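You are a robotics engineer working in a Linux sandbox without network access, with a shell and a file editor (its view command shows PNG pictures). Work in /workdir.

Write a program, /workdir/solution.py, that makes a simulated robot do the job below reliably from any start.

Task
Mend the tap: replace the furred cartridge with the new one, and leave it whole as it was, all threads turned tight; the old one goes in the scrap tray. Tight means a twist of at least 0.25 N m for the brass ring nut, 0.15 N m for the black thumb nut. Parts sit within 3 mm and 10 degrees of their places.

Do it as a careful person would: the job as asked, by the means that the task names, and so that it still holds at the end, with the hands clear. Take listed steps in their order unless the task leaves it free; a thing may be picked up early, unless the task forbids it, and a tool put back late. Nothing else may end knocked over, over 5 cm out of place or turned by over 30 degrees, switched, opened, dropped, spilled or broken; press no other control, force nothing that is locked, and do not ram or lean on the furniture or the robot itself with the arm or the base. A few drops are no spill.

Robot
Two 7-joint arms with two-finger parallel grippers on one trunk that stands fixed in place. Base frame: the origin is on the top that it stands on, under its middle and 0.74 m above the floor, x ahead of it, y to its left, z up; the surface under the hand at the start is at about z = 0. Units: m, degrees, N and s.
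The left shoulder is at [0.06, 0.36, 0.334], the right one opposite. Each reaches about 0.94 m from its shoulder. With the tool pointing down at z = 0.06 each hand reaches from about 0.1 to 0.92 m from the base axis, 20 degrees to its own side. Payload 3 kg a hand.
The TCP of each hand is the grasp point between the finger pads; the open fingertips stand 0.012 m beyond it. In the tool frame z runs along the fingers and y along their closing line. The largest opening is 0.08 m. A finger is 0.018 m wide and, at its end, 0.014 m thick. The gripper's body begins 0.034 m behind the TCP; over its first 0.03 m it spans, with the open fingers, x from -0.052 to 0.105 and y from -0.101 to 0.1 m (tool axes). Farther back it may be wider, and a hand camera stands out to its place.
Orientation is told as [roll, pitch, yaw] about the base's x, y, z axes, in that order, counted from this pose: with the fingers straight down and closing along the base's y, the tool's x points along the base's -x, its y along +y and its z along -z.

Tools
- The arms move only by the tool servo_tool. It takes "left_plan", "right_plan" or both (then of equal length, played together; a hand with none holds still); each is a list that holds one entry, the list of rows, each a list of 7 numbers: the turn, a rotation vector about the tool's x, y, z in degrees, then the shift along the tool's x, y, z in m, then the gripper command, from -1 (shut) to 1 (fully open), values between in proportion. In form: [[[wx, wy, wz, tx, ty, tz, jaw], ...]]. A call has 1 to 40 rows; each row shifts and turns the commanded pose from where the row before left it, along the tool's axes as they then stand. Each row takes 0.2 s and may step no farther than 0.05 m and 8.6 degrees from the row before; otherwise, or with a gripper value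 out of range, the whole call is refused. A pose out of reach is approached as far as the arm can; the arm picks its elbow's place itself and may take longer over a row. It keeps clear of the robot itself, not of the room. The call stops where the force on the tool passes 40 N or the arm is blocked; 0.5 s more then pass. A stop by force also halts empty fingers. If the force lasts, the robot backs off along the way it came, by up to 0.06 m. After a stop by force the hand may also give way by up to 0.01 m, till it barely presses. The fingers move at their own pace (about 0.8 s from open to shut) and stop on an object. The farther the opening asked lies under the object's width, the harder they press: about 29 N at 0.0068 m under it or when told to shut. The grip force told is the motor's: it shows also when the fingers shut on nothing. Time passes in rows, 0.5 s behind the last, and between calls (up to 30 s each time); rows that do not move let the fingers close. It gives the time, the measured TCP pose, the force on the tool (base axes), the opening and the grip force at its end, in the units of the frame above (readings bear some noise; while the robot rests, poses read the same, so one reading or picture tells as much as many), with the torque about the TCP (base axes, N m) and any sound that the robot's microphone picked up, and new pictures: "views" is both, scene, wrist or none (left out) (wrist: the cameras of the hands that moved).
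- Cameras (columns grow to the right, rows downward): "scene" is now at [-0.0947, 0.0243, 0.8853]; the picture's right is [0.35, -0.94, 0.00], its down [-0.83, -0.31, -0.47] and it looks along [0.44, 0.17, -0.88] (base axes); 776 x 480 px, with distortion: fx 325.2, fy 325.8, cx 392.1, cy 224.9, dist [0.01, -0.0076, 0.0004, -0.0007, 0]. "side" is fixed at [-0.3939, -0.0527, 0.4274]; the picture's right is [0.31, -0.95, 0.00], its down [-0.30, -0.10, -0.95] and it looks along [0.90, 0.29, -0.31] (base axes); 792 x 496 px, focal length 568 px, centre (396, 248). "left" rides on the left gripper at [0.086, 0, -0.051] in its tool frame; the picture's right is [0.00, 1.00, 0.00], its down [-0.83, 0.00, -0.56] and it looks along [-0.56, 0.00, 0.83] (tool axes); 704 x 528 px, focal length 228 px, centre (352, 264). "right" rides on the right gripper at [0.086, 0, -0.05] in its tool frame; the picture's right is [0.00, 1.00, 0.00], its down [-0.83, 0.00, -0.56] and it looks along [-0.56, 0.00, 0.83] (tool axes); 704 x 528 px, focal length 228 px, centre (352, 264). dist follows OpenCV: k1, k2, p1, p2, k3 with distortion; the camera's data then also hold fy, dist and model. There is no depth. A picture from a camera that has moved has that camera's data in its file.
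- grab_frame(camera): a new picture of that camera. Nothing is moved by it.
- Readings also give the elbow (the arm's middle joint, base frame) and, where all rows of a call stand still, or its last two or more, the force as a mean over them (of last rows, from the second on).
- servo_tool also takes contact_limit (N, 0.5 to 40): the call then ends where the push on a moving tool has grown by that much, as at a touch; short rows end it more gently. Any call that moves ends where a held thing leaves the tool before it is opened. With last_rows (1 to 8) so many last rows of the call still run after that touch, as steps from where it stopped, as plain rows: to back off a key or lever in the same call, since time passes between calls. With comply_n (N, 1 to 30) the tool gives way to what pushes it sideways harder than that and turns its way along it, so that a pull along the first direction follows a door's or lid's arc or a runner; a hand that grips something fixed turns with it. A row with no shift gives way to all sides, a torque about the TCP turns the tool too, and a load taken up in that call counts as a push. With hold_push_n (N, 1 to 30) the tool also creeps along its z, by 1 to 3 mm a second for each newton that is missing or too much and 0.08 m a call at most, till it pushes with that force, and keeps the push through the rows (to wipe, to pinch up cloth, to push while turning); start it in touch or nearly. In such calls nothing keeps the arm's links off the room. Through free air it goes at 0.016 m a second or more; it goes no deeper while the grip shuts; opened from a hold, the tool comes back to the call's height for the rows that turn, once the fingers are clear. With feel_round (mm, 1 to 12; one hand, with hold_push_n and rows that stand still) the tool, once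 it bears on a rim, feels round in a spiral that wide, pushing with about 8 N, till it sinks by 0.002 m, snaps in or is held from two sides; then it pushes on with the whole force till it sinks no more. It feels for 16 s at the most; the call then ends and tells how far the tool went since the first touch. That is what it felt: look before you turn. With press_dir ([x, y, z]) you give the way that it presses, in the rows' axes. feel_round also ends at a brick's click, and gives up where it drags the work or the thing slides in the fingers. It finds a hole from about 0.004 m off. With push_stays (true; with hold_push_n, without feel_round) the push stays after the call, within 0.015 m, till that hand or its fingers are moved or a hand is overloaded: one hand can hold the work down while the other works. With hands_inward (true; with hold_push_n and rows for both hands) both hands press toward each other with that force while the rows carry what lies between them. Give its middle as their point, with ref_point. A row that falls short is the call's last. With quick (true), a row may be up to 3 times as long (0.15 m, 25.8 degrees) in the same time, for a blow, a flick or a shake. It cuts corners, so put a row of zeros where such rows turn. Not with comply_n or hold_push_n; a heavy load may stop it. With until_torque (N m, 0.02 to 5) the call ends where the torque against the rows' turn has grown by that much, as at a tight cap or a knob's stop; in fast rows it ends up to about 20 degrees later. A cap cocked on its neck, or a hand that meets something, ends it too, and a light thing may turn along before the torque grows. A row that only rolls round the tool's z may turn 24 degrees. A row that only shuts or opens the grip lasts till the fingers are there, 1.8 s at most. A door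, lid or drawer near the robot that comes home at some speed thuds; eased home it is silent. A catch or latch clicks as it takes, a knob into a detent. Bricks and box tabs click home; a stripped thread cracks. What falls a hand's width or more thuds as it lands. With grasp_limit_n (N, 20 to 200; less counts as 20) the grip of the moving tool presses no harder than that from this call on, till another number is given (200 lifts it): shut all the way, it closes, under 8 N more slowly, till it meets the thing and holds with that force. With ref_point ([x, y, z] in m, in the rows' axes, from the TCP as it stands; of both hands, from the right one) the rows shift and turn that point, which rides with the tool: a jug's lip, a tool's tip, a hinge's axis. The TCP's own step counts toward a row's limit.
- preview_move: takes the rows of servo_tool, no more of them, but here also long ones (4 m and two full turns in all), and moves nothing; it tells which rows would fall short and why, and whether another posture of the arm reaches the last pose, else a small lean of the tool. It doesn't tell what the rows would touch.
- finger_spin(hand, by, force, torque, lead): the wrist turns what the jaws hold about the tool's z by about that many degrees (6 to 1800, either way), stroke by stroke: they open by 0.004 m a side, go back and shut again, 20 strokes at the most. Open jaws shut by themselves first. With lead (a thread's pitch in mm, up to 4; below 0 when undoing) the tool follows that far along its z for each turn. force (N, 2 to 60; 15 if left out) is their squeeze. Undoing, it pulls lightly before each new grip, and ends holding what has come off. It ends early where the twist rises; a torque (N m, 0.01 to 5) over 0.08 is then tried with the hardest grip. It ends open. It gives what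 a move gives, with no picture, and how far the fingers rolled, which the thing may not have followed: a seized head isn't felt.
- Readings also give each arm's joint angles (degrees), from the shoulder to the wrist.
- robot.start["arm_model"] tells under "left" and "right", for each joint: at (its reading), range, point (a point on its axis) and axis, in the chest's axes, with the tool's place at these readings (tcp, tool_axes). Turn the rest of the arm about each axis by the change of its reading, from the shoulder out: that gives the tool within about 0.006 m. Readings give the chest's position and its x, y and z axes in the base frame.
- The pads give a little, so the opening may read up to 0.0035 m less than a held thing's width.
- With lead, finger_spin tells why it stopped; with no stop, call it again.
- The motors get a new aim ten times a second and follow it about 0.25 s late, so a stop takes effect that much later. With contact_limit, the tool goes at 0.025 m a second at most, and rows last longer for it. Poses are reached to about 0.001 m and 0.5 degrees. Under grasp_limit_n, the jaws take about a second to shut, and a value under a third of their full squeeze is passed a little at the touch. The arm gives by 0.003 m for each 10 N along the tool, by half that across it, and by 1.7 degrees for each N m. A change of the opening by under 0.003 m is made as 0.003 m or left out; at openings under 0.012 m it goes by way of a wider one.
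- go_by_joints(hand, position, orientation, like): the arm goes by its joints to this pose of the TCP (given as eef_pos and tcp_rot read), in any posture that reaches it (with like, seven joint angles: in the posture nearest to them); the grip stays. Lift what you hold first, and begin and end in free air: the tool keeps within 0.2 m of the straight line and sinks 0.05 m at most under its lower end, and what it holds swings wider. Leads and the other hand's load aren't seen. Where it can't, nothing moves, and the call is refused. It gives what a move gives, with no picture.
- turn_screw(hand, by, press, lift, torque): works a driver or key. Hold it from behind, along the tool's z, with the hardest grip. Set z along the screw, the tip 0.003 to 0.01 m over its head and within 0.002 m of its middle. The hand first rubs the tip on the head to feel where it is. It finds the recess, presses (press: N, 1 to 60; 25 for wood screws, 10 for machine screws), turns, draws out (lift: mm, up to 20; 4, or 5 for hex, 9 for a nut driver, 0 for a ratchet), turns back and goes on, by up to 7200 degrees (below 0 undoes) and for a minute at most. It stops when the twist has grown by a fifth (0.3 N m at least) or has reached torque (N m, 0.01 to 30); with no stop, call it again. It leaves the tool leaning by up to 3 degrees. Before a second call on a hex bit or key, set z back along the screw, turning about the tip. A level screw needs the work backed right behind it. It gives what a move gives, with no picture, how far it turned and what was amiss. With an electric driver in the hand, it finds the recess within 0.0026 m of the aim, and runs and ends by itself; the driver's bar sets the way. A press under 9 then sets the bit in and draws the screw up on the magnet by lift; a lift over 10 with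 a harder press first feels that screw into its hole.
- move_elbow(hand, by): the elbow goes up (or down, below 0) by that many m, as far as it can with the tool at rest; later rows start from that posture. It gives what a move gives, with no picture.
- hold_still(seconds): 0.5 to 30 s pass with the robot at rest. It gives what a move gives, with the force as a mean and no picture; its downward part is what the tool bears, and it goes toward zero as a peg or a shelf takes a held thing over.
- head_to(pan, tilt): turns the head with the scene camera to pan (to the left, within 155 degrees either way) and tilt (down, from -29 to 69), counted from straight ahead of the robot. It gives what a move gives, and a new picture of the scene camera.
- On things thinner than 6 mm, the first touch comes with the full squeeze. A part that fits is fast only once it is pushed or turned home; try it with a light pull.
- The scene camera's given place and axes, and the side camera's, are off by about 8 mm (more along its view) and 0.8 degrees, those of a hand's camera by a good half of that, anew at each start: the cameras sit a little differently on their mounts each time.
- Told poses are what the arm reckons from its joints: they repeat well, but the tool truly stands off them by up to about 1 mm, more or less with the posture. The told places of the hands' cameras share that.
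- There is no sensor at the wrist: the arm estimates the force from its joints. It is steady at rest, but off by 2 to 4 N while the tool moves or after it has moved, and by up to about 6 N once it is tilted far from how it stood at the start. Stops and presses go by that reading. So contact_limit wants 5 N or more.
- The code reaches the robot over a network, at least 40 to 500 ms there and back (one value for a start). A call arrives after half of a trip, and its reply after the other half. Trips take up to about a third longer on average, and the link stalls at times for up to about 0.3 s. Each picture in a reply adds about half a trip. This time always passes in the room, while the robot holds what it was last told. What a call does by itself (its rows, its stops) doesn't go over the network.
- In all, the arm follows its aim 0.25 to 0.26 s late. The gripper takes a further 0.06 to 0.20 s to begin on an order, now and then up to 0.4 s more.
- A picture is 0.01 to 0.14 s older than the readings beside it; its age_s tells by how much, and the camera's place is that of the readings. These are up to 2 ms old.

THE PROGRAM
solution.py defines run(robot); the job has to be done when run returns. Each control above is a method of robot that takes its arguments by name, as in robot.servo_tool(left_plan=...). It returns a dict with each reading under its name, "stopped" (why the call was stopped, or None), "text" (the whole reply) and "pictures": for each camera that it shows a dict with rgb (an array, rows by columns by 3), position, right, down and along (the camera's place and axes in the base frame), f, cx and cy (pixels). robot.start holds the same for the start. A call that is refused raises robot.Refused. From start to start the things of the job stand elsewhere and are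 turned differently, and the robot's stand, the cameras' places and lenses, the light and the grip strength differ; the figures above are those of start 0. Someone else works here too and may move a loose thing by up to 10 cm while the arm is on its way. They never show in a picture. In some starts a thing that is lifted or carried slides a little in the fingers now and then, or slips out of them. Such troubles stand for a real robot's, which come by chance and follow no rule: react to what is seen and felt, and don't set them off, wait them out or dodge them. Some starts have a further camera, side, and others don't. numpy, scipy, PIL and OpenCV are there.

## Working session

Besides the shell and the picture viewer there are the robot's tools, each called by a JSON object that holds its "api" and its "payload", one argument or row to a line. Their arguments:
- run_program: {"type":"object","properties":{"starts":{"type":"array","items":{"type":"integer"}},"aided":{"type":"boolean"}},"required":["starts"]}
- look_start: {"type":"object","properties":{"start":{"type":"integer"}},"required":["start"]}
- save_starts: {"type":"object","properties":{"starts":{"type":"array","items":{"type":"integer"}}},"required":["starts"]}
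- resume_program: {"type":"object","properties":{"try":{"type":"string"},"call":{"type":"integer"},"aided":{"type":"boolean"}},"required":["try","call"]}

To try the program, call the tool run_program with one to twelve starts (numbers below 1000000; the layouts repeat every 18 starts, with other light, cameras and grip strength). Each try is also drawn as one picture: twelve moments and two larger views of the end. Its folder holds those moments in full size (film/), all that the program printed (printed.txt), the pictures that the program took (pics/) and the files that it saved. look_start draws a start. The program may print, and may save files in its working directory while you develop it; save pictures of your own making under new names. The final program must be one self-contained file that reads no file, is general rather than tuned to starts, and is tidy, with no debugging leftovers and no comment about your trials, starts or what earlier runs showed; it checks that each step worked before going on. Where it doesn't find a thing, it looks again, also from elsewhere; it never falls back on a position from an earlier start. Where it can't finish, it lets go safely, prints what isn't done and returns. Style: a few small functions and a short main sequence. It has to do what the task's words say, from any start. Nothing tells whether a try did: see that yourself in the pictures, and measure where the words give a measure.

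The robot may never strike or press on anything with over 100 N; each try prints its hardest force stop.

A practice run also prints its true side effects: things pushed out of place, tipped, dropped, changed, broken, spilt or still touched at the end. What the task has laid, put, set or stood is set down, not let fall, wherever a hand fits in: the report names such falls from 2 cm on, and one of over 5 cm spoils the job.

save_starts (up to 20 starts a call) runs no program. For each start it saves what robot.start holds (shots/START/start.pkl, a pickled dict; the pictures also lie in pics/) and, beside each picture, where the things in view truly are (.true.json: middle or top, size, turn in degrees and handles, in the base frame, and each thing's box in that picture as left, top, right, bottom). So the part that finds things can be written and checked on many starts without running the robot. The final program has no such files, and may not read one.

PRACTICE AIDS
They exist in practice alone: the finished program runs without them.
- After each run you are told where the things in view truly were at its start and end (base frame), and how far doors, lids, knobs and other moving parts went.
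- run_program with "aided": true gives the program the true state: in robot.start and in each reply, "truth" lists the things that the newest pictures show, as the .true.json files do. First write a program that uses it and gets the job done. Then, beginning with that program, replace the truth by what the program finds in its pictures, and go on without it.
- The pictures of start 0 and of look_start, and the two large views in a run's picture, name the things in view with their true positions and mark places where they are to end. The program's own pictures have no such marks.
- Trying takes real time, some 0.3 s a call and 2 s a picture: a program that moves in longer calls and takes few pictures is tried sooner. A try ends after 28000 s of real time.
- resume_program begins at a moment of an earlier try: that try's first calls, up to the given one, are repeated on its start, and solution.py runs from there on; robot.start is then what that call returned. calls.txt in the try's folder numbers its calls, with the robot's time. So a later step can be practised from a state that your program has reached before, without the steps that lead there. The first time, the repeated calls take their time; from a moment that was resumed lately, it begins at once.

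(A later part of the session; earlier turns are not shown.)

```bash
cd /workdir && cat src/b_things.py src/c_sight.py
```

```text
# ------------------------------------------------------------------ things

# In the tool's frame: boxes for the gripper's body and the camera's bar, and for a finger counted from its pad.
BODY = np.array([[(-0.03, -0.103, -0.11), (0.03, 0.103, -0.034)], [(-0.053, -0.03, -0.1), (0.106, 0.03, -0.042)]])
FINGER = np.array([[(-0.01, 0, -0.005), (0.01, 0.015, 0.012)], [(-0.011, 0, -0.034), (0.011, 0.027, -0.005)]])
BODY_CORNERS = np.array([(x, y, z) for box in BODY for x in box[:, 0] for y in box[:, 1] for z in box[:, 2]])
FINGERTIPS = np.array([(-0.009, 0, 0.012), (0.009, 0, 0.012)])
X, Y, Z = np.eye(3)


def opening(width):
    return min(width + 0.022, 0.08)


def finger_distance(points, gap):
    folded = np.c_[points[:, 0], abs(points[:, 1]) - gap / 2, points[:, 2]]
    return min(box_distance(folded, *box) for box in FINGER)


def hand_distance(points, gap):
    return min(finger_distance(points, gap), *(box_distance(points, *box) for box in BODY))


def hand_points(gap):
    boxes = [*BODY] + [(box + Y * gap / 2) * (1, side, 1) for box in FINGER for side in (1, -1)]
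    return np.concatenate([np.stack(np.meshgrid(*np.linspace(*box, 8).T), -1).reshape(-1, 3) for box in boxes])


class Thing:
    """A rigid thing. Its origin is the middle of its foot; its first solid has its main colour.

    rests: the (pitch, spin) angles that it may lie or lean at; yaws: the headings that look different
    sure: the share of its outline that has to be found in the pictures
    """

    def __init__(self, name, solids, rests=((0, 0),), yaws=range(0, 360, 15), sure=0.42):
        self.name, self.solids, self.sure, self.pieces, self.pose = name, solids, sure, [self], None
        self.edges = np.concatenate([solid.edges for solid in solids])
        self.colours = np.concatenate([[solid.colour] * len(solid.edges) for solid in solids])
        self.corners = np.concatenate([solid.corners for solid in solids])
        self.low, self.high = self.corners.min(0), self.corners.max(0)
        self.size = norm(self.high - self.low)
        skin = np.concatenate([solid.skin for solid in solids])
        self.points = skin[np.unique(np.round(skin / max(0.005, self.size / 40)), axis=0, return_index=True)[1]]
        self.rests = [self.resting(pose(yaw=yaw, pitch=pitch) @ pose(yaw=spin))
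                      for pitch, spin in rests for yaw in (range(0, 360, 15) if pitch % 180 else yaws)]

    def resting(self, where):
        """The pose raised or lowered so that the thing just touches the table."""
        return raised(where, -bottom(where, self.corners))

    def middle(self, where):
        return apply(where, (self.low + self.high) / 2)


class Part(Thing):
    """A part of the tap.

    handles: what the jaws may take, as (middle, closing line or None if round, width); the first is for mounting
    hold: height of the TCP over its foot for mounting; sides: tool headings for that, if it isn't round
    seat: height of its foot on the tap; bears: how far over that its thread or snap begins
    """

    def __init__(self, name, solids, rests, handles, hold, seat, bears=0.0, sides=(), pitch=0.0, torque=0.0, push=18,
                 sure=0.42):
        super().__init__(name, solids, rests, range(0, 360, 15) if sides else [0], sure)
        self.handles, self.hold, self.sides, self.width = handles, hold, sides, handles[0][2]
        self.seat, self.bears, self.pitch, self.torque, self.push = seat, bears, pitch, torque, push
        self.last_heading, self.dead_ends = 0.0, []

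    def square_grips(self):
        """The poses, in its own frame, of a tool that holds it for mounting."""
        return [pose((0, 0, self.hold), side) @ DOWN for side in self.sides or YAWS]

    def counter_grips(self, grasp, width):
        """The square grips that a second hand has room for."""
        hand, across = apply(inv(grasp), hand_points(width)), heading(inv(grasp)[:3, 1])
        grips = [pose((0, 0, self.hold), side) @ DOWN for side in self.sides or (across, across + 180)]
        return [grip for grip in grips if hand_distance(apply(inv(grip), hand), opening(self.width)) > 0.003]

    def grip_yaws(self, line):
        """The tool's headings that take a handle with this closing line as the part lies."""
        if line is not None:
            line = self.pose[:3, :3] @ line
            return heading(line) + np.array([90, 270]) if abs(line[2]) < 0.5 else []
        if abs(self.pose[2, 2]) > 0.96:
            return heading(self.pose[:3, 0]) + np.arange(0, 360, 10)
        return heading(self.pose[:3, 2]) + np.array([0, 180])

    def grips(self, in_tray):
        """All tool poses that take it as it lies, each with the width between the pads."""
        for middle, line, width in self.handles:
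            # Beside a wide handle, only the fingertips fit in the tray.
            lowest = bottom(self.pose, self.corners) + (0.01 if in_tray and width > 0.03 else 0.002)
            for yaw, pitch in product(self.grip_yaws(line), TILTS):
                tool = pose(apply(self.pose, np.array(middle)), yaw, pitch) @ DOWN
                tool = raised(tool, max(0, lowest - bottom(tool, FINGERTIPS)))
                local = apply(inv(tool) @ self.pose, self.points)
                if local[:, 2].min() > -0.032 and finger_distance(local, width + 0.008) > 0:
                    yield tool, width


def cartridge(name, body, stem):
    solids = [lathe([(17.5, 0), (17.5, 34.6)], body), lathe([(12, 34.6), (12, 46.5)], body),
              block((-2.5, 2.5), (-20.3, -16), (12, 28), "beige"),
              block((-4.5, 4.5), (-4.5, 4.5), (46.5, 66.8), stem), lathe([(2.9, 66.8), (2.9, 77), (1.8, 78.4)], stem)]
    handles = [((0, 0, 0.064), X, 0.009), ((0, 0, 0.064), Y, 0.009), ((0, 0, 0.02), None, 0.035)]
    return Part(name, solids, [(0, 0), (90, 0)], handles, hold=0.063, seat=0.078, sides=(90, 0, 180, 270), sure=0.35)


def tap_parts():
    """The parts in the order that they come off, and the new cartridge."""
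    disc = [(0, 0), (180, 0), (90, 0), (35, 0), (145, 0)]
    knob = Part("black thumb nut", [lathe([(12.3, 0), (12.3, 14), (8, 16), (2, 17)], "black"), hole(3.1, 0)], disc,
                [((0, 0, 0.008), None, 0.024)], hold=0.0145, seat=0.150, bears=0.0033, pitch=0.001, torque=0.18)
    lever = Part("mixer lever", [lathe([(19, 0), (19, 17.8), (16, 21)], "chrome"),
                                 block((0, 79.2), (-7.3, 7.3), (9, 15.7), "chrome"),
                                 hole(3.4, 21), block((-4.8, 4.8), (-4.8, 4.8), (-0.1, 0.1))],
                 [(0, 0), (180, 0), (90, 82), (90, -82), (-24, 0), (204, 0), (90, 115), (90, -115)],
                 [((0, 0, 0.0105), None, 0.038), ((0, 0, 0.0105), Z, 0.021), ((0.05, 0, 0.012), Y, 0.0146),
                  ((0.064, 0, 0.012), Z, 0.007)], hold=0.014, seat=0.129, sides=(180, 0), push=8)
    cover = Part("chrome cover",
                 [lathe([(27.7, 0), (27.7, 23.8), (24, 27.8)], "chrome", -1), hole(12.8, 27.8), hole(25.5, 0)],
                 disc, [((0, 0, 0.013), None, 0.055)], hold=0.0265, seat=0.098, bears=0.0015)
    ring = Part("brass ring nut", [lathe([(24.2, 0), (24.2, 16.2)], "brass", -1), hole(12.8, 16.6), hole(20.5, 0)],
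                disc, [((0, 0, 0.008), None, 0.048)], hold=0.019, seat=0.102, bears=0.005, pitch=0.0015, torque=0.28)
    old, new = cartridge("furred cartridge", "beige", ""), cartridge("new cartridge", "blue", "brass")
    return [knob, lever, cover, ring, old, new]


def gripper(gap):
    """What of the gripper its camera sees, in the tool's frame."""
    outlines = [(0.7, 10.4), (15, 10.4), (0.7, -4.6), (15, -4.6)], [(9, -4.6), (20, -4.6), (12, -40), (28, -40)]
    return [Solid([(x, side * (500 * gap + y), z) for x in (-10, 10) for y, z in outline])
            for outline in outlines for side in (1, -1)] + [block((-26, 26), (-101, 101), (-100, -36))]


def robot_bodies(shoulders):
    poles = [Solid([(20 + x - 0.17 * z, y, z) for x in (-half, half) for y in (-half, half) for z in heights])
             for half, heights in ((11, (110, 320)), (40, (320, 700)))]
    mast = Thing("mast", [lathe([(50, 0), (50, 60)]), block((-100, 76), (-30, 30), (60, 110))] + poles)
    mast.pose = pose()
    bases = [Thing("base", [lathe([(100, 0), (95, 300)])]) for _ in shoulders]
    for base, shoulder in zip(bases, shoulders):
        base.pose = pose((*shoulder[:2], 0))
    return [mast] + bases


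class Scene:
    """What stands where. A thing has no pose while it is held or lost."""

    def __init__(self, shoulders):
        screws = [Solid(hole(4, 18.8).corners * 1000 + (x, y, 0)) for x in (-48, 48) for y in (-38, 38)]
        self.tap = Thing("tap", [block((-60, 60), (-50, 50), (0, 18), "wood"), lathe([(27.7, 18), (27.7, 98)]),
                                 block((0, 140), (-12.7, 12.7), (50, 62.5), "chrome"),
                                 lathe([(19.5, 98), (19.5, 109)])] + screws)
        rim = [(x * (50 + 10 * np.cos(a)), y * (40 + 10 * np.sin(a)), z) for a in np.radians([0, 22, 45, 68, 90])
               for x in (1, -1) for y in (1, -1) for z in (0, 29)]
        self.tray = Thing("scrap tray", [Solid(rim, "yellow", 1)], yaws=range(0, 180, 15))
        self.tray.points = self.tray.points[(abs(self.tray.points[:, :2]) > (0.056, 0.046)).any(1)]
        tent = [(x, y, z) for x in (-210, 210) for y, z in ((-96, 0), (38, 265), (96, 0))]
        self.leaflet = Thing("leaflet", [Solid(tent, "white")], yaws=range(0, 360, 10), sure=0.25)
        self.parts = self.knob, self.lever, self.cover, self.ring, self.old, self.new = tap_parts()
        slope = Solid([(x - 0.5 * z, y, 450 + z) for x in (0, 0.1) for y in (-900, 900) for z in (0, 650)])
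        self.wall = Thing("wall", [block((0, 0.1), (-900, 900), (0, 450)), slope], yaws=[0])
        self.bodies = robot_bodies(shoulders)
        self.things = [self.tap, self.tray, self.leaflet, self.wall] + self.parts + self.bodies
        self.table, self.sides, self.cluttered = None, np.array([(0, 0, -1.0)]), []

    def map_table(self, points, bare):
        """Note the places with bare table around them, the table's sides, and the sloping wall behind the leaflet."""
        room = KDTree(points[~bare]).query(points)[0]
        self.table = points[room > 0.06]
        self.sides = ConvexHull(cv2.boxPoints(cv2.minAreaRect(np.float32(points[room > 0.025, :2])))).equations
        back = self.sides[np.argmax(self.sides @ (*self.leaflet.pose[:2, 3], 1))]
        self.wall.pose = pose(yaw=heading(back)) @ twist(-back[2] * X)

    def from_edge(self, places):
        return -(places[:, :2] @ self.sides[:, :2].T + self.sides[:, 2]).max(1)

    def seat(self, part):
        return raised(self.tap.pose, part.seat)

    def place_tap(self, where, parts):
        self.tap.pose = where
        for part in parts:
            part.pose = self.seat(part)

    def on_tap(self, where):
        return norm(where[:2, 3] - self.tap.pose[:2, 3]) < 0.015 and where[2, 3] > 0.06 and tilt(where) < 45

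    def may_be_at(self, thing, where):
        """A part isn't sought inside the larger things, nor at a place that has twice been a dead end."""
        if thing not in self.parts or self.on_tap(where):
            return True
        points = apply(inv(self.tap.pose) @ where, thing.points)
        in_tap = ((norm(points[:, :2], axis=1) < 0.024) & (points[:, 2] < 0.095)).any()
        in_other = any(solid.contains(thing.middle(inv(other.pose) @ where))
                       for other in [self.leaflet] + self.bodies for solid in other.solids)
        return not in_tap and not in_other and sum(apart(where, place) < 0.02 for place in thing.dead_ends) < 2

    def in_tray(self, part):
        return (abs(apply(inv(self.tray.pose) @ part.pose, part.corners)[:, :2]) < self.tray.high[:2]).all()

    def blends_in(self, thing, where):
        """The two nuts take on the tray's yellow, and show in it only by being brighter or darker."""
        is_nut = thing in (self.knob, self.ring)
        return is_nut and (abs(thing.middle(inv(self.tray.pose) @ where)) < (0.052, 0.042, 0.04)).all()

    def stack(self):
        return [part for part in self.parts if part.pose is not None and self.on_tap(part.pose)]

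    def whole_tap(self, parts):
        """The tap with these parts on their seats, as one thing."""
        whole = Thing("tap", self.tap.solids + [Solid((solid.corners + (0, 0, part.seat)) * 1000, solid.colour)
                                                for part in parts for solid in part.solids])
        whole.pieces = [self.tap] + parts
        return whole

    def obstacles(self, *without):
        return np.concatenate([apply(thing.pose, thing.points) for thing in self.things
                               if thing.pose is not None and thing not in without])

    def floor(self, places):
        """The height of what a part would lie on: the table, the tap's plate or the tray."""
        return sum(height * (abs(apply(inv(thing.pose), places)[..., :2]) < (0.06, 0.05)).all(-1)
                   for thing, height in ((self.tap, 0.018), (self.tray, 0.004)) if thing.pose is not None)

    def settled(self, part, where):
        """A measured pose, set level if it is nearly so, and set down on what it is near."""
        if abs(where[2, 2]) > 0.99:
            where = pose(where[:3, 3], heading(where[:3, 0]), roll=180 * (where[2, 2] < 0))
        foot, floor = bottom(where, part.corners), self.floor(part.middle(where))
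        return where if foot > floor + 0.01 else raised(part.resting(where), floor * (foot > floor - 0.009))

    def tidied(self, thing, where):
        """A measured pose as it is worked with: round parts keep their heading, and parts on the tap count as level."""
        if thing not in self.parts:
            return where
        where = self.settled(thing, where)
        if self.on_tap(where):
            x, y, z = apply(where, thing.hold * Z)
            centred = norm(self.tap.pose[:2, 3] - (x, y)) < 0.003
            where = pose((*(self.tap.pose[:2, 3] if centred else (x, y)), z - thing.hold), heading(where[:3, 0]))
        if not thing.sides and abs(where[2, 2]) > 0.99:
            if thing.pose is not None:
                thing.last_heading = heading(thing.pose[:3, 0])
            return pose(where[:3, 3], thing.last_heading, roll=tilt(where))
        return where


# ------------------------------------------------------------------- sight

# Middle and spread of log(red / green), log(blue / green) and log(green), counted from the table's.
COLOURS = {"table": ((-0.03, 0.01, 0.0), (0.16, 0.1, 0.7)), "wood": ((-0.27, -0.14, 0.35), (0.13, 0.11, 0.6)),
           "yellow": ((-0.32, -0.7, 0.6), (0.2, 0.35, 0.7)), "blue": ((-0.8, 0.48, -0.1), (0.4, 0.28, 1.2)),
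           "white": ((-0.47, 0.07, 0.95), (0.17, 0.14, 0.6)), "black": ((-0.47, 0.09, -0.5), (0.22, 0.17, 0.8)),
           "chrome": ((-0.47, 0.07, 0.6), (0.2, 0.17, 1.0)), "brass": ((-0.15, -0.6, 0.2), (0.35, 0.28, 1.3)),
           "beige": ((-0.38, -0.06, 0.6), (0.17, 0.14, 0.9)), "bright": ((0, 0, 2.0), (9, 9, 3.0))}
# Leeways: how far a fit may shift (m) and turn (rad) a pose.
FLAT = (0.008, 0.008, 0, 0, 0, 0.2)
FREE = (0.006, 0.006, 0.004, 0.1, 0.1, 0.2)
ON_STEM = (0.0005, 0.0005, 0.005, 0.03, 0.03, 0.1)
IN_HAND = (0.004, 0.0002, 0.004, 0.01, 0.04, 0.05)
FIXED = (0,) * 6
FULL = 30000


def sample(image, pixels):
    """The image's values at pixels given as rows by columns by 2."""
    return cv2.remap(image, np.asarray(pixels, np.float32), None, cv2.INTER_LINEAR, borderMode=cv2.BORDER_REPLICATE)


class View:
    """A picture and its camera. Things may be hidden by one another, and by the screens: (owner, solids, pose)."""

    def __init__(self, picture, scene, mount=np.eye(4), screens=()):
        self.told = np.eye(4)
        self.told[:3] = np.transpose([picture[key] for key in ("right", "down", "along", "position")])
        self.pose, self.scene, self.screens, self.maps = self.told @ mount, scene, list(screens), {}
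        self.focal = np.array([picture["f"], picture.get("fy", picture["f"])])
        self.centre = np.array([picture["cx"], picture["cy"]]) - 0.5
        self.shades = cv2.GaussianBlur(np.log(picture["rgb"].astype(np.float32) + 12), (0, 0), 0.7)
        tones = self.shades @ np.float32([[1, 0, 0], [-1, -1, 1], [0, 1, 0]])
        red = tones[::4, ::4][tones[::4, ::4, :2].sum(2) > 0.22]
        self.tones = tones - np.median(np.r_[red, [(0.55, -0.19, 4.3)] * 200], axis=0).astype(np.float32)

    def project(self, points):
        to_camera, focal, centre = (array.astype(points.dtype) for array in (inv(self.pose), self.focal, self.centre))
        local = apply(to_camera, points)
        return local[..., :2] / np.maximum(local[..., 2:], 0.001) * focal + centre

    def sees(self, points, pieces=()):
        pixels = self.project(points)
        seen = ((pixels > 5) & (pixels < np.array(self.shades.shape[1::-1]) - 6)).all(1)
        for owner, solids, where in self.screens + [(thing, thing.solids, thing.pose) for thing in self.scene.things]:
            if owner not in pieces and where is not None:
                eye, local = apply(inv(where), self.pose[:3, 3]), apply(inv(where), points)
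                for solid in solids:
                    seen[seen] = ~solid.hides(eye, local[seen])
        return seen

    def shows(self, colour, points, blur):
        """How much the picture has that colour at each point."""
        like = self.likeness(colour, blur)
        pixels = self.project(points).round().astype(int).clip(0, np.array(like.shape[::-1]) - 1)
        return like[pixels[:, 1], pixels[:, 0]] / FULL

    def likeness(self, colour, blur):
        """How much each pixel has that colour, from 0 to FULL."""
        if (colour, blur) not in self.maps:
            middle, spread = np.float32(COLOURS[colour])
            like = np.exp(-(((self.tones - middle) / spread) ** 2).sum(2))
            self.maps[colour, blur] = np.int16(FULL * cv2.GaussianBlur(like, (0, 0), blur))
        return self.maps[colour, blur]

    def pixels_per_metre(self, point):
        return self.focal[0] / norm(point - self.pose[:3, 3])

    def outline(self, thing, where):
        """The edges that show: their places, their runs, their colours and the side that the colour is on."""
        eye = apply(inv(where), self.pose[:3, 3])
        places, runs, normals = thing.edges[:, 0], thing.edges[:, 1], thing.edges[:, 2:]
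        facing = np.einsum("efk,ek->ef", normals, eye - places) > 0
        crease = np.einsum("ek,ek->e", normals[:, 0], normals[:, 1]) < 0.85
        shown = (facing[:, 0] != facing[:, 1]) | (facing[:, 0] & crease)
        for solid in thing.solids:
            shown[shown] = ~solid.hides(eye, places[shown])
        shown[shown] = self.sees(apply(where, places[shown]), thing.pieces)
        # Chrome shows its own colour only on faces that mirror the ceiling.
        coloured = facing & ((thing.colours != "chrome")[:, None] | (normals @ where[2, :3] > 0.5))
        colours, side = thing.colours, (coloured[:, 0] * 1.0 - coloured[:, 1]) * (thing.colours != "")
        if self.scene.blends_in(thing, where):
            colours, side = np.full(len(side), "bright"), np.ones(len(side))
        return apply(where, places[shown]), runs[shown] @ where[:3, :3].T, colours[shown], side[shown]

    def crossing(self, outline):
        """An outline's pixels, the way across it at each, and the length that each stands for."""
        pixels = self.project(outline[0])
        along = self.project(outline[0] + outline[1]) - pixels
        length = norm(along, axis=1) + 1e-9
        return pixels, along[:, ::-1] * [1, -1] / length[:, None], length

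    def colour_steps(self, outline, pixels, across, blur):
        """How far each outline point's colour drops, or its brightness changes, across it at a row of pixels."""
        steps, colours, side = np.zeros(pixels.shape[:2], np.float32), outline[2], outline[3]
        blur = 2 ** (round(2 * np.log2(max(blur, 1))) / 2)
        for colour in np.unique(colours[side != 0]):
            some, like = colours == colour, self.likeness(colour, blur)
            inward = np.float32(across * side[:, None])[some, None]
            steps[some] = sample(like, pixels[some] + inward) - sample(like, pixels[some] - inward)
        steps *= 1.25 * blur / FULL
        steps[colours == "bright"] = (12 * abs(steps[colours == "bright"])).clip(max=0.4)
        return steps

    def match(self, outline, pixels, across, reach):
        """The offset from each point to an edge across it, and its weight. Far edges are told by colour."""
        offsets = np.arange(-reach - 1, reach + 1.1, 0.5)
        lines = pixels[:, None] + offsets[:, None] * across[:, None]
        if reach > 3:
            slope = 0.4 * self.colour_steps(outline, lines[:, 1:-1], across, reach / 6).clip(0)
        else:
            shades = sum(sample(self.shades, lines + k * across[:, None, ::-1] * [1, -1]) for k in (-1, 0, 1)) / 3
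            slope = norm(shades[:, 2:] - shades[:, :-2], axis=2)
        before, here, after, offsets = slope[:, :-2], slope[:, 1:-1], slope[:, 2:], offsets[2:-2]
        merit = ((here >= before) & (here > after)) * np.minimum(here, 0.25) * np.exp(-(offsets / reach) ** 2)
        best = np.arange(len(pixels)), merit.argmax(1)
        nudge = (before - after)[best] / np.minimum((before - 2 * here + after)[best], -1e-6)
        return offsets[best[1]] + 0.25 * nudge.clip(-1, 1), (merit[best] > 0) * (here[best] / 0.12 - 0.2).clip(0, 1)


def fit(thing, start, views, leeway, mount_leeway=FIXED, axes=np.eye(4), reaches=(12, 8, 5, 3, 2, 2)):
    """Shift and turn a pose, within the leeway along the axes, till the outline lies on the pictures' edges.

    With mount_leeway the views' cameras are corrected too.
    """
    spread, change = np.r_[leeway, mount_leeway] + 1e-9, np.zeros(12)
    cameras, frame = [view.pose for view in views], twist(start[:3, 3] - axes[:3, 3]) @ axes
    where = start
    for reach in reaches:
        rows = [np.zeros((0, 14))]
        for view in views:
            outline = view.outline(thing, where)
            if len(outline[0]):
                pixels, across, length = view.crossing(outline)
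                offset, weight = view.match(outline, pixels, across, reach)
                local = apply(inv(view.pose), outline[0])
                pull = np.c_[across, -(across * local[:, :2]).sum(1) / local[:, 2]] * view.focal[0] / local[:, 2:]
                framed = pull @ view.pose[:3, :3].T @ frame[:3, :3]
                arms = apply(inv(frame), outline[0]) - change[:3]
                rows.append(np.c_[framed, np.cross(arms, framed), -pull, -np.cross(local, pull),
                                  offset, weight * length.clip(max=3) / 3])
        rows = np.concatenate(rows)
        rates, offset, weight, step = rows[:, :12] * spread, rows[:, 12], rows[:, 13], np.zeros(12)
        for _ in range(5):
            trust = weight / (1 + ((offset - rates @ step) * 4 / reach) ** 2) * 0.4
            step = np.linalg.solve((rates.T * trust) @ rates + np.eye(12), (rates.T * trust) @ offset - change / spread)
        change += step * spread
        where = frame @ twist(change[:3], change[3:6]) @ inv(frame) @ start
        for view, camera in zip(views, cameras):
            view.pose = camera @ twist(change[6:9], change[9:])
    return where


def evidence(thing, where, views):
    """How much speaks for a pose, in pixels of outline, and which share of the outline is found."""
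    found = total = 0.0
    for view in views:
        outline = view.outline(thing, where)
        if len(outline[0]):
            pixels, across, length = view.crossing(outline)
            offset, weight = view.match(outline, pixels, across, 2)
            steps = view.colour_steps(outline, pixels[:, None], across, 1.4)[:, 0]
            found += (weight * np.exp(-offset ** 2) + 1.3 * steps) @ length
            total += (1 + abs(outline[3])) @ length
    return found - 0.3 * total, found / (total + 10)


def best_shift(thing, where, views, shifts, step):
    """The pose, shifted so that the thing's colours agree best with the pictures, after its score."""
    score = np.zeros(len(shifts))
    for view in views:
        outline, scale = view.outline(thing, where), view.pixels_per_metre(where[:3, 3])
        outline = [column[outline[3] != 0][::2] for column in outline]
        _, across, length = view.crossing(outline)
        pixels = view.project(np.float32(outline[0][:, None]) + np.float32(shifts))
        score += length @ (view.colour_steps(outline, pixels, across, 0.7 * step * scale) - 0.15) / scale
    return score.max(), twist(shifts[score.argmax()]) @ where


def guesses(thing, views, patches, step, rests):
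    """Poses at which the thing's colours show, if it rests on a place in one of the patches; the best come first."""
    found = [best_shift(thing, twist(places[0]) @ rest, views, places - places[0], step)
             for places in patches for rest in rests]
    return [where for _, where in sorted(found, key=lambda guess: -guess[0])]


def coloured_patches(thing, views, places):
    """The few groups of places that show most of the thing's main colour, each with its middle first."""
    middles = places + (0, 0, min(thing.high[2] / 2, thing.size / 4))
    seen, coloured = np.zeros(len(places), bool), np.zeros(len(places), int)
    for view in views:
        sees = view.sees(middles, thing.pieces)
        seen |= sees
        coloured += sees * np.digitize(view.shows(thing.solids[0].colour, middles, 1), (0.15, 0.3, 0.6))
    spots, places = KDTree(places.repeat(coloured, axis=0)), places[seen]
    hints = spots.query_ball_point(places, 0.3 * thing.size, return_length=True)
    for _ in range(5):
        if hints.any():
            lead = places[hints.argmax()]
            near = norm(places - lead, axis=1) < 0.55 * thing.size
            hints[near] = 0
            yield np.r_[[lead], places[near]]


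def likeliest(thing, starts, views, leeway, **options):
    """The best of the poses fitted from these starts, and the share of its outline that is found."""
    fits = [fit(thing, start, views, leeway, reaches=reaches, **options)
            for start in starts for reaches in ((3, 2, 2), (8, 5, 3, 2, 2))]
    scores = [evidence(thing, where, views) for where in fits]
    return max(((score, where, share) for where, (score, share) in zip(fits, scores)),
               key=lambda result: result[0], default=(0, None, 0))[1:]


def measure(thing, expected, views, leeway, axes=np.eye(4)):
    """Like likeliest, for a thing within about twice the leeway of where it is expected."""
    ticks = [np.arange(-round(2000 * room), round(2000 * room) + 1) * 0.001 for room in leeway[:3]]
    shifts = np.stack(np.meshgrid(*ticks), -1).reshape(-1, 3) @ axes[:3, :3].T
    return likeliest(thing, [expected, best_shift(thing, expected, views, shifts, 0.001)[1]], views, leeway, axes=axes)


def distinct(poses, distance):
    """The poses that are not near an earlier one."""
    return [where for k, where in enumerate(poses) if all(apart(where, other) > distance for other in poses[:k])]
```

```bash
cd /workdir && cat src/f_job.py
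```

```text
# ---------------------------------------------------------------- handling

LEANS = np.array([pose(pitch=pitch) @ DOWN for pitch in TILTS])
PALM = 0.1245   # the lowest the TCP can be on the tap's axis with the palm clear of the stem


def unrest(part, where):
    """How badly a part is set down in a pose: best so that it ends upright, else square on its side or its head."""
    steady = 0.85 * np.degrees(np.arctan2(part.high[1], part.high[2] / 2))
    return tilt(where) if tilt(where) < steady else 90 + abs((tilt(where) + 45) % 90 - 45) + tilt(where) / 20


def landings(part, grasp):
    """The tool poses that set a part down on the base frame's origin, the most upright first."""
    load, tips, body = [(LEANS[:, 2, :3] @ points.T).min(1)
                        for points in (apply(grasp, part.corners), FINGERTIPS, BODY_CORNERS)]
    low = np.minimum(load, tips - 0.001)
    tools = LEANS.copy()
    tools[:, :3, 3] = np.c_[-(LEANS[:, :2, :3] @ part.middle(grasp)), -low]
    return sorted(tools[body - low > 0.006], key=lambda tool: unrest(part, tool @ grasp))


class Handler(Lookout):
    """Takes parts up however they lie, and sets them down upright."""

    def square_grip(self, part, where):
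        """The worker's best pose to take a part for mounting, if it stood there, or None."""
        scene, arm, gap = self.scene, self.worker, opening(part.width)
        around_tap = self.obstacles(arm, part, scene.tap, *scene.stack())
        points = around_tap if scene.on_tap(where) else self.obstacles(arm, part)
        grips = part.square_grips() if tilt(where) < 1 else []
        costs = [arm.grip_cost(where @ grip, points, part.width, 0.004) for grip in grips]
        if not part.pitch:
            costs = [cost + arm.cost(scene.seat(part) @ grip, around_tap, gap, 0.004) + 0.3 * bool(k and part.sides)
                     for k, (cost, grip) in enumerate(zip(costs, grips))]
        return where @ grips[np.argmin(costs)] if min(costs, default=np.inf) < np.inf else None

    def spots(self, arm, part, upright):
        """Free places in easy reach: best with room, near the tap, and not beyond its spout or the tray."""
        scene, places = self.scene, self.scene.table
        reach, own_reach = [norm(places[:, :2] - hand.shoulder[:2], axis=1) for hand in (self.worker, arm)]
        free, roomy = [KDTree(scene.obstacles(*without)[:, :2]).query(places[:, :2])[0]
                       for without in ([part], scene.parts)]
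        offsets = apply(inv(scene.tap.pose), places)
        past_tray = norm(np.linspace(scene.tap.pose[:3, 3], places) - scene.tray.pose[:3, 3], axis=2).min(0)
        merit = (6 * np.min([roomy, past_tray, scene.from_edge(places)], axis=0).clip(max=0.13) - norm(offsets, axis=1)
                 + 20 * free.clip(max=0.05 + part.high.max() if upright else 0.12)
                 - 0.3 * (offsets[:, 0] / norm(offsets, axis=1).clip(0.01)).clip(0))
        usable = (places[:, 0] > 0.18) & (np.minimum(reach, own_reach) > 0.36) & (reach < 0.72) & (own_reach < 0.78)
        for other in scene.parts:
            if other is not part and other.pose is not None and tilt(other.pose) > 1 and other is not scene.old:
                usable &= norm(places - other.pose[:3, 3], axis=1) > 0.18
        for spot in scene.cluttered:
            usable &= norm(places - spot, axis=1) > 0.12
        best = places[usable][np.argsort(-merit[usable])]
        return best[np.sort(np.unique((best / 0.05).round(), axis=0, return_index=True)[1])][:15]

    def placing(self, arm, part, grasp, places=None):
        """The tool pose that sets a part down best, on one of the places or else on a free spot, or None."""
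        points, free = self.obstacles(arm, part), places is None
        for tool in landings(part, grasp)[::2]:
            upright = tilt(tool @ grasp) < 1
            for place in self.spots(arm, part, upright) if free else places:
                goals = [pose(place, yaw) @ tool for yaw in YAWS]
                # What is left lying is taken up best from the side.
                outward = on_table(place - self.worker.shoulder)
                costs = [arm.cost(goal, points, opening(part.width), 0.005) + 2 * abs(outward @ (goal @ grasp)[:3, 2])
                         for goal in goals]
                for k in np.argsort(costs)[:3]:
                    if costs[k] < 2.5 and not (free and upright and self.square_grip(part, goals[k] @ grasp) is None):
                        if not arm.load or arm.route(hover(goals[k]), points):
                            return goals[k]
        return None

    def needs_two_hands(self, part):
        """One hand can't right a part on its head, or the lever on its side."""
        return tilt(part.pose) > (60 if part is self.scene.lever else 150)

    def any_grip(self, part):
        """The arm, tool pose and width that take a part so that it can be set down best, or None."""
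        points, options = {arm: self.obstacles(arm, part) for arm in self.arms}, []
        for goal, width in part.grips(self.scene.in_tray(part)):
            gap, grasp = self.worker.free_opening(goal, points[self.worker], width), inv(goal) @ part.pose
            if gap > width and (tools := landings(part, grasp)):
                room = self.worker.hand_clearance(goal, points[self.worker], gap) - (opening(width) - gap) / 2
                if self.needs_two_hands(part):
                    drawback = 6 * (not part.counter_grips(grasp, width))
                else:
                    drawback = unrest(part, tools[0] @ grasp) / 15 + 2 * (width != part.width)
                drawback += lean(goal) / 30 - 300 * min(room, 0.007)
                options += [(drawback + 2 * (arm is not self.worker), arm, goal, width) for arm in self.arms]
        costed = ((drawback + arm.grip_cost(goal, points[arm], width), arm, goal, width)
                  for drawback, arm, goal, width in sorted(options, key=lambda option: option[0]))
        reachable = islice((option for option in costed if option[0] < np.inf), 12)
        for _, arm, goal, width in sorted(reachable, key=lambda option: option[0]):
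            if self.placing(arm, part, inv(goal) @ part.pose) is not None:
                return arm, goal, width
        return None

    def take(self, part):
        """Pick a part up: squarely and with the worker if that can be done."""
        goal, before = self.square_grip(part, part.pose), part.pose
        grip = self.any_grip(part) if goal is None else (self.worker, goal, part.width)
        if grip is None:
            self.make_room(part)
            raise Retry(f"there was no room to take the {part.name}")
        (arm, goal, width), on_tap = grip, self.scene.on_tap(part.pose)
        self.use(arm)
        arm.jaws(opening(width) if on_tap else arm.free_opening(goal, self.obstacles(arm, part), width))
        self.go(hover(goal))
        if not self.check_on(part):
            raise Retry(f"the {part.name} is not where it was")
        grasp = inv(goal) @ before
        goal = part.pose @ inv(grasp)
        goal = raised(goal, max(0, PALM - goal[2, 3]) * on_tap)
        self.use(arm)
        self.go(hover(goal))
        arm.close_on(goal, width)
        if on_tap and part.pitch and part.pose[2, 3] < part.seat + part.bears + 0.004:
            self.unscrew(part)
        arm.hold(part, grasp)
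        if arm.rise():
            raise Retry(f"the {part.name} does not come up")

    def spin(self, part, by, torque, anew=True):
        """Turn a nut with the fingers, and tell why that stopped. Anew, the open hand is first set on the axis."""
        arm, axis, way, foot = self.arm, self.scene.tap.pose[:2, 3], np.sign(by).item(), part.pose[2, 3]
        if anew or norm(arm.pose[:2, 3] - axis) > 0.002:
            arm.jaws(part.width + 0.012)
            arm.wind_back(way)
            height = max(foot + part.hold, PALM + part.pitch * max(by, 0) / 360)
            arm.settle(pose((*axis, height), heading(arm.pose[:3, 1]) - 90) @ DOWN)
        stopped = arm.call("finger_spin", hand=arm.hand, by=by, lead=1000 * part.pitch * way, force=20, torque=torque)
        arm.jaw = min(arm.gap / 0.04 - 1, 1.0)
        part.pose = raised(part.pose, np.clip(-way * part.pitch, part.seat - foot, part.seat + part.bears - foot))
        if "hold nothing" in stopped or "passed its limit" in stopped or norm(arm.pose[:2, 3] - axis) > 0.006:
            raise Retry(f"the fingers lost the {part.name}")
        return stopped

    def unscrew(self, part):
        if not any("come off" in self.spin(part, -360, 1.0, anew=turn > 0) for turn in range(9)):
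            raise Retry(f"the {part.name} does not come off")

    def tighten(self, part):
        """Turn a nut till it stands its twist without giving way, and then pull it harder once more."""
        for turn in range(9):
            stopped = self.spin(part, 360, part.torque, anew=turn > 0 or part is self.scene.ring)
            if "torque asked" in stopped and self.arm.reply["fingers rolled"] < 30:
                return self.spin(part, 90, 1.8 * part.torque)
        raise Retry(f"the {part.name} does not get tight")

    def bring(self, places=None):
        """Carry the load to over one of the places, or else over a bare spot; tell the pose to set it down."""
        arm, scene = self.arm, self.scene
        while (goal := self.placing(arm, arm.load, arm.grasp, places)) is not None:
            self.go(hover(goal))
            spot = on_table(arm.load.middle(goal @ arm.grasp))
            if places or len(scene.cluttered) > 2 or self.is_bare(spot, arm.load.size / 2 + 0.02):
                return goal
            scene.cluttered.append(spot)
        raise GiveUp(f"there is no place for the {arm.load.name}")

    def put(self, places=None):
        part, goal = self.arm.load, self.bring(places)
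        self.arm.creep(goal @ twist(min(0.003, bottom(goal, FINGERTIPS) - 0.001) * Z))
        self.arm.let_go()
        if tilt(part.pose) < 3 and part is not self.scene.new:
            self.check_on(part)
        else:
            self.find(part, part.middle(part.pose))

    def meeting(self):
        """Where to hold the load out, and how the other hand then takes it from its top; or None."""
        giver, taker, points = self.arm, self.other(self.arm), self.scene.obstacles()
        part, gap = giver.load, opening(giver.load.width)
        grips = part.counter_grips(giver.grasp, giver.gap)
        for z, x, y, spin in product(np.arange(0.15, 0.45, 0.05), (0.4, 0.3, 0.5), (0, 0.15, -0.15), range(0, 360, 45)):
            where = pose((x, y, z), roll=90 * np.sign(giver.shoulder[1])) @ pose(yaw=spin)
            offer = where @ inv(giver.grasp)
            if grips and giver.cost(offer, points, giver.gap, 0.04) < 1.5:
                hand = giver.points(giver.solve(offer))
                for goal in (where @ grip for grip in grips):
                    if (max(taker.cost(goal, points, gap, 0.04), taker.cost(goal, hand, gap, 0.002)) < 1.5
                            and taker.route(hover(goal), np.r_[points, hand])
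                            and giver.route(offer, self.in_the_way())):
                        return offer, inv(goal) @ where
        return None

    def hand_over(self, offer, grasp):
        giver, taker, part = self.arm, self.other(self.arm), self.arm.load
        self.go(offer)
        self.arm, goal = taker, giver.pose @ giver.grasp @ inv(grasp)
        self.go(hover(goal))
        taker.close_on(goal, part.width)
        taker.hold(part, grasp)
        giver.load = None
        giver.withdraw()
        self.use(taker)

    def ways_out(self, part):
        """The shifts that slide a part clear: first those that bring it within reach, then those to more room."""
        scene, body = self.scene, apply(part.pose, part.points)
        grips = list(part.grips(scene.in_tray(part)))[::3]
        points = {arm: self.obstacles(arm, part) for arm in self.arms}
        others = KDTree(scene.obstacles(part))

        def is_clear(way):
            swept = np.concatenate([body + way * share + 0.005 * Z for share in (0.2, 0.4, 0.6, 0.8, 1)])
            return scene.from_edge(body + way).min() > 0.03 and others.query(swept)[0].min() > 0.004

        def drawback(way):
            within_reach = any(arm.grip_cost(twist(way) @ goal, points[arm], width) < np.inf
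                               for goal, width in grips for arm in self.arms)
            return not within_reach, -others.query(body.mean(0) + way + 0.06 * Z)[0]

        ways = [length * pose(yaw=yaw)[:3, 0] for yaw in YAWS for length in (0.025, 0.05, 0.08, 0.12)]
        return sorted(filter(is_clear, ways), key=drawback)

    def touches(self, part):
        """The poses in which shut fingers bear on a part's top, the most upright first."""
        body = apply(part.pose, part.points)
        top = body[body[:, 2] > body[:, 2].max() - 0.002]
        for lean_to, yaw, aside in product(LEANS, YAWS, (0, 0.7, -0.7)):
            tool = pose(yaw=yaw) @ lean_to
            tips, ahead = apply(tool, FINGERTIPS), pose(yaw=yaw)[:3, 0]
            point = top.mean(0) + aside * ahead * np.ptp(top @ ahead) / 2
            yield twist(point - tips[tips[:, 2].argmin()]) @ tool

    def drag(self, part):
        """Press on a part with shut fingers and draw it away; tell whether there was room for that."""
        points, ways = {arm: self.obstacles(arm, part) for arm in self.arms}, self.ways_out(part)
        starts = ((arm, tool) for tool in self.touches(part) for arm in (self.worker, self.other(self.worker))
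                  if arm.cost(tool, points[arm], 0, 0.002) < 2)
        for way, (arm, start) in product(ways, islice(starts, 30)):
            if all(arm.cost(twist(way * share) @ start, points[arm], 0, 0.002) < np.inf for share in (0.5, 1)):
                self.use(arm)
                arm.jaws(0)
                self.go(hover(start))
                arm.mishaps.append(arm.aim)
                arm.creep(start)
                path = [twist(way * share) @ arm.pose for share in np.linspace(-0.4, 1, 35).clip(0)]
                arm.follow(path, hold_push_n=6, press_dir=(-start[2, :3]).tolist())
                arm.move(hover(raised(arm.pose, 0.005)))
                arm.jaws(0.08)
                self.find(part, part.middle(part.pose) + way)
                return True
        return False

    def make_room(self, part):
        """Take away a part that stands near a part, or else draw that one out of its tight place."""
        scene = self.scene
        loose = [other for other in scene.parts
                 if other is not part and not scene.on_tap(other.pose) and not scene.in_tray(other)]
        for other in sorted(loose, key=lambda other: apart(other.pose, part.pose)):
            if apart(other.pose, part.pose) < 0.14 and self.any_grip(other):
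                self.take(other)
                return self.put()
        if apply(part.pose, part.corners)[:, 2].max() > 0.075 or not self.drag(part):
            part.dead_ends.append(part.pose)
            part.pose = None

    def relay(self, part):
        """Bring a part a step nearer to standing upright on a free spot."""
        two_hands = self.needs_two_hands(part)
        for arm in self.arms if two_hands else []:
            if not arm.calibrated:
                self.use(arm)
            arm.jaws(opening(part.width))
        self.take(part)
        if two_hands and (meeting := self.meeting()):
            self.hand_over(*meeting)
        self.put()

    def after_slip(self, arm):
        """Keep hold of a slipped part only if it is still in the fingers and would fall far."""
        part, arm.load = arm.load, None
        arm.follow([arm.pose] * 10)
        where = arm.pose @ arm.grasp
        if arm.gap > 0.004 and bottom(where, part.corners) > (0.16 if self.scene.on_tap(where) else 0.03):
            arm.hold(part, arm.grasp)

    def recover(self):
        """After a mishap: free the hands, set down what is still held, and find what is lost."""
        if self.scene.table is None:
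            return
        near = (max(self.arms, key=lambda arm: (bool(arm.load), arm is self.arm))).pose[:3, 3]
        for arm in self.arms:
            if arm.slipped:
                self.after_slip(arm)
            if not arm.load and not arm.parked:
                arm.withdraw()
        for arm in self.arms:
            if part := arm.load:
                arm.rise()
                self.use(arm)
                self.find_missing(near)
                self.put()
                self.inspect(part, part.pose[:3, 3])
        self.find_missing(near)


# --------------------------------------------------------------------- job

class Fitter(Handler):
    """The steps of the job. Each goes by how things stand, so it can be begun again after a mishap."""

    def make_ready(self, part, aside=False):
        """See that a part stands where the worker can take it squarely; aside, not on the tap or in the tray."""
        for _ in range(6):
            in_the_way = aside and (self.scene.on_tap(part.pose) or self.scene.in_tray(part))
            if not in_the_way and self.square_grip(part, part.pose) is not None:
                return
            self.relay(part)
        raise GiveUp(f"the {part.name} can't be stood upright")

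    def take_off(self, part):
        self.make_ready(part, aside=True)

    def scrap(self, part):
        tray = self.scene.tray
        if self.scene.in_tray(part) and not self.any_grip(part):
            return
        self.make_ready(part)
        self.take(part)
        self.bring([apply(tray.pose, 0.004 * Z)])
        self.check_on(tray)
        self.put([apply(tray.pose, 0.004 * Z)])
        self.check_on(tray)
        if not self.scene.in_tray(part):
            raise Retry(f"the {part.name} is not in the tray")

    def insert(self, goal):
        """Lower the load on to the tap; where it is held up, feel for the way in.

        The ring nut stays just over its thread, to settle on it once it is out of the stiff grip.
        """
        arm, part, at = self.arm, self.arm.load, goal
        aim, low_enough = part.bears + np.array((0.002, 0.0038) if part is self.scene.ring else (-0.003, 0.002))
        arm.snapped = False
        arm.settle(hover(goal), 0.0015)
        for _ in range(4):
            arm.creep(twist((*(at - goal)[:2, 3], aim)) @ goal)
            if (arm.pose - goal)[2, 3] < low_enough:
                return
            arm.follow([arm.pose] * 4, hold_push_n=8, feel_round=3)
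            at = arm.pose
        if (arm.pose - goal)[2, 3] > low_enough + 0.003:
            raise Retry(f"the {part.name} does not go on")

    def snap_in(self, cover):
        """Press on the cover's top with the fingertips, which can push harder than a grip on its sides."""
        arm = self.arm
        over = raised(arm.pose, cover.seat + cover.high[2] + 0.018 - arm.pose[2, 3])
        arm.jaws(opening(cover.width))
        arm.settle(over, 0.0015)
        arm.jaws(0.03)
        arm.press(30)
        arm.move(over)
        arm.jaws(cover.width)
        if not arm.snapped:
            raise Retry(f"the {cover.name} did not snap in")

    def fit_on(self, part):
        scene, arm, seat = self.scene, self.worker, self.scene.seat(part)
        self.make_ready(part)
        self.take(part)
        points = self.obstacles(arm, scene.tap, *scene.stack())
        seats = [seat @ pose(yaw=yaw) for yaw in (YAWS if part.pitch else [0])]
        seated = min(seats, key=lambda seated: arm.cost(seated @ inv(arm.grasp), points, arm.gap, 0.004))
        self.go(hover(seated @ inv(arm.grasp)))
        self.check_grasp()
        self.insert(seated @ inv(arm.grasp))
        part.pose, arm.load = raised(seat, part.bears), None
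        if part.pitch:
            self.tighten(part)
        elif part is scene.cover:
            self.snap_in(part)
        else:
            arm.press(part.push)
        part.pose = seat
        arm.withdraw()
        self.check_on(part)
        if apart(part.pose, seat) > 0.004 or part.pose[2, 3] > part.seat + 0.002 or turned(part.pose, seat) > 8:
            raise Retry(f"the {part.name} is not on its seat")

    def attempt(self, step, *arguments):
        for attempt in range(12):
            try:
                if attempt:
                    self.recover()
                return step(*arguments)
            except (Retry, self.robot.Refused) as trouble:
                print(f"Trying again: {trouble}.")
                if self.arm:
                    self.arm.mishaps.append(self.arm.aim)
        raise GiveUp("too much went wrong")

    def stand_clear(self):
        """Lower what is still held till it touches, let go, and lift the hands away."""
        for arm in self.arms:
            with suppress(Retry, self.robot.Refused):
                if arm.load:
                    arm.creep(raised(arm.pose, -bottom(arm.pose @ arm.grasp, arm.load.corners)))
            with suppress(Retry, self.robot.Refused):
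                arm.load = None
                if not arm.parked:
                    arm.withdraw()
                    arm.move(raised(arm.pose, max(0, HIGH - arm.pose[2, 3])))


def run(robot):
    fitter = Fitter(robot)
    scene = fitter.scene
    outer = [scene.knob, scene.lever, scene.cover, scene.ring]
    steps = ([(fitter.take_off, part) for part in outer] + [(fitter.scrap, scene.old)]
             + [(fitter.fit_on, part) for part in [scene.new] + outer[::-1]])
    try:
        fitter.attempt(fitter.survey)
        while steps:
            fitter.attempt(*steps[0])
            steps.pop(0)
        print("The tap is mended.")
    except GiveUp as reason:
        left = ", ".join(f"{step.__name__.replace('_', ' ')} the {part.name}" for step, part in steps)
        print(f"Stopped: {reason}. Not done: {left}.")
    fitter.stand_clear()
```

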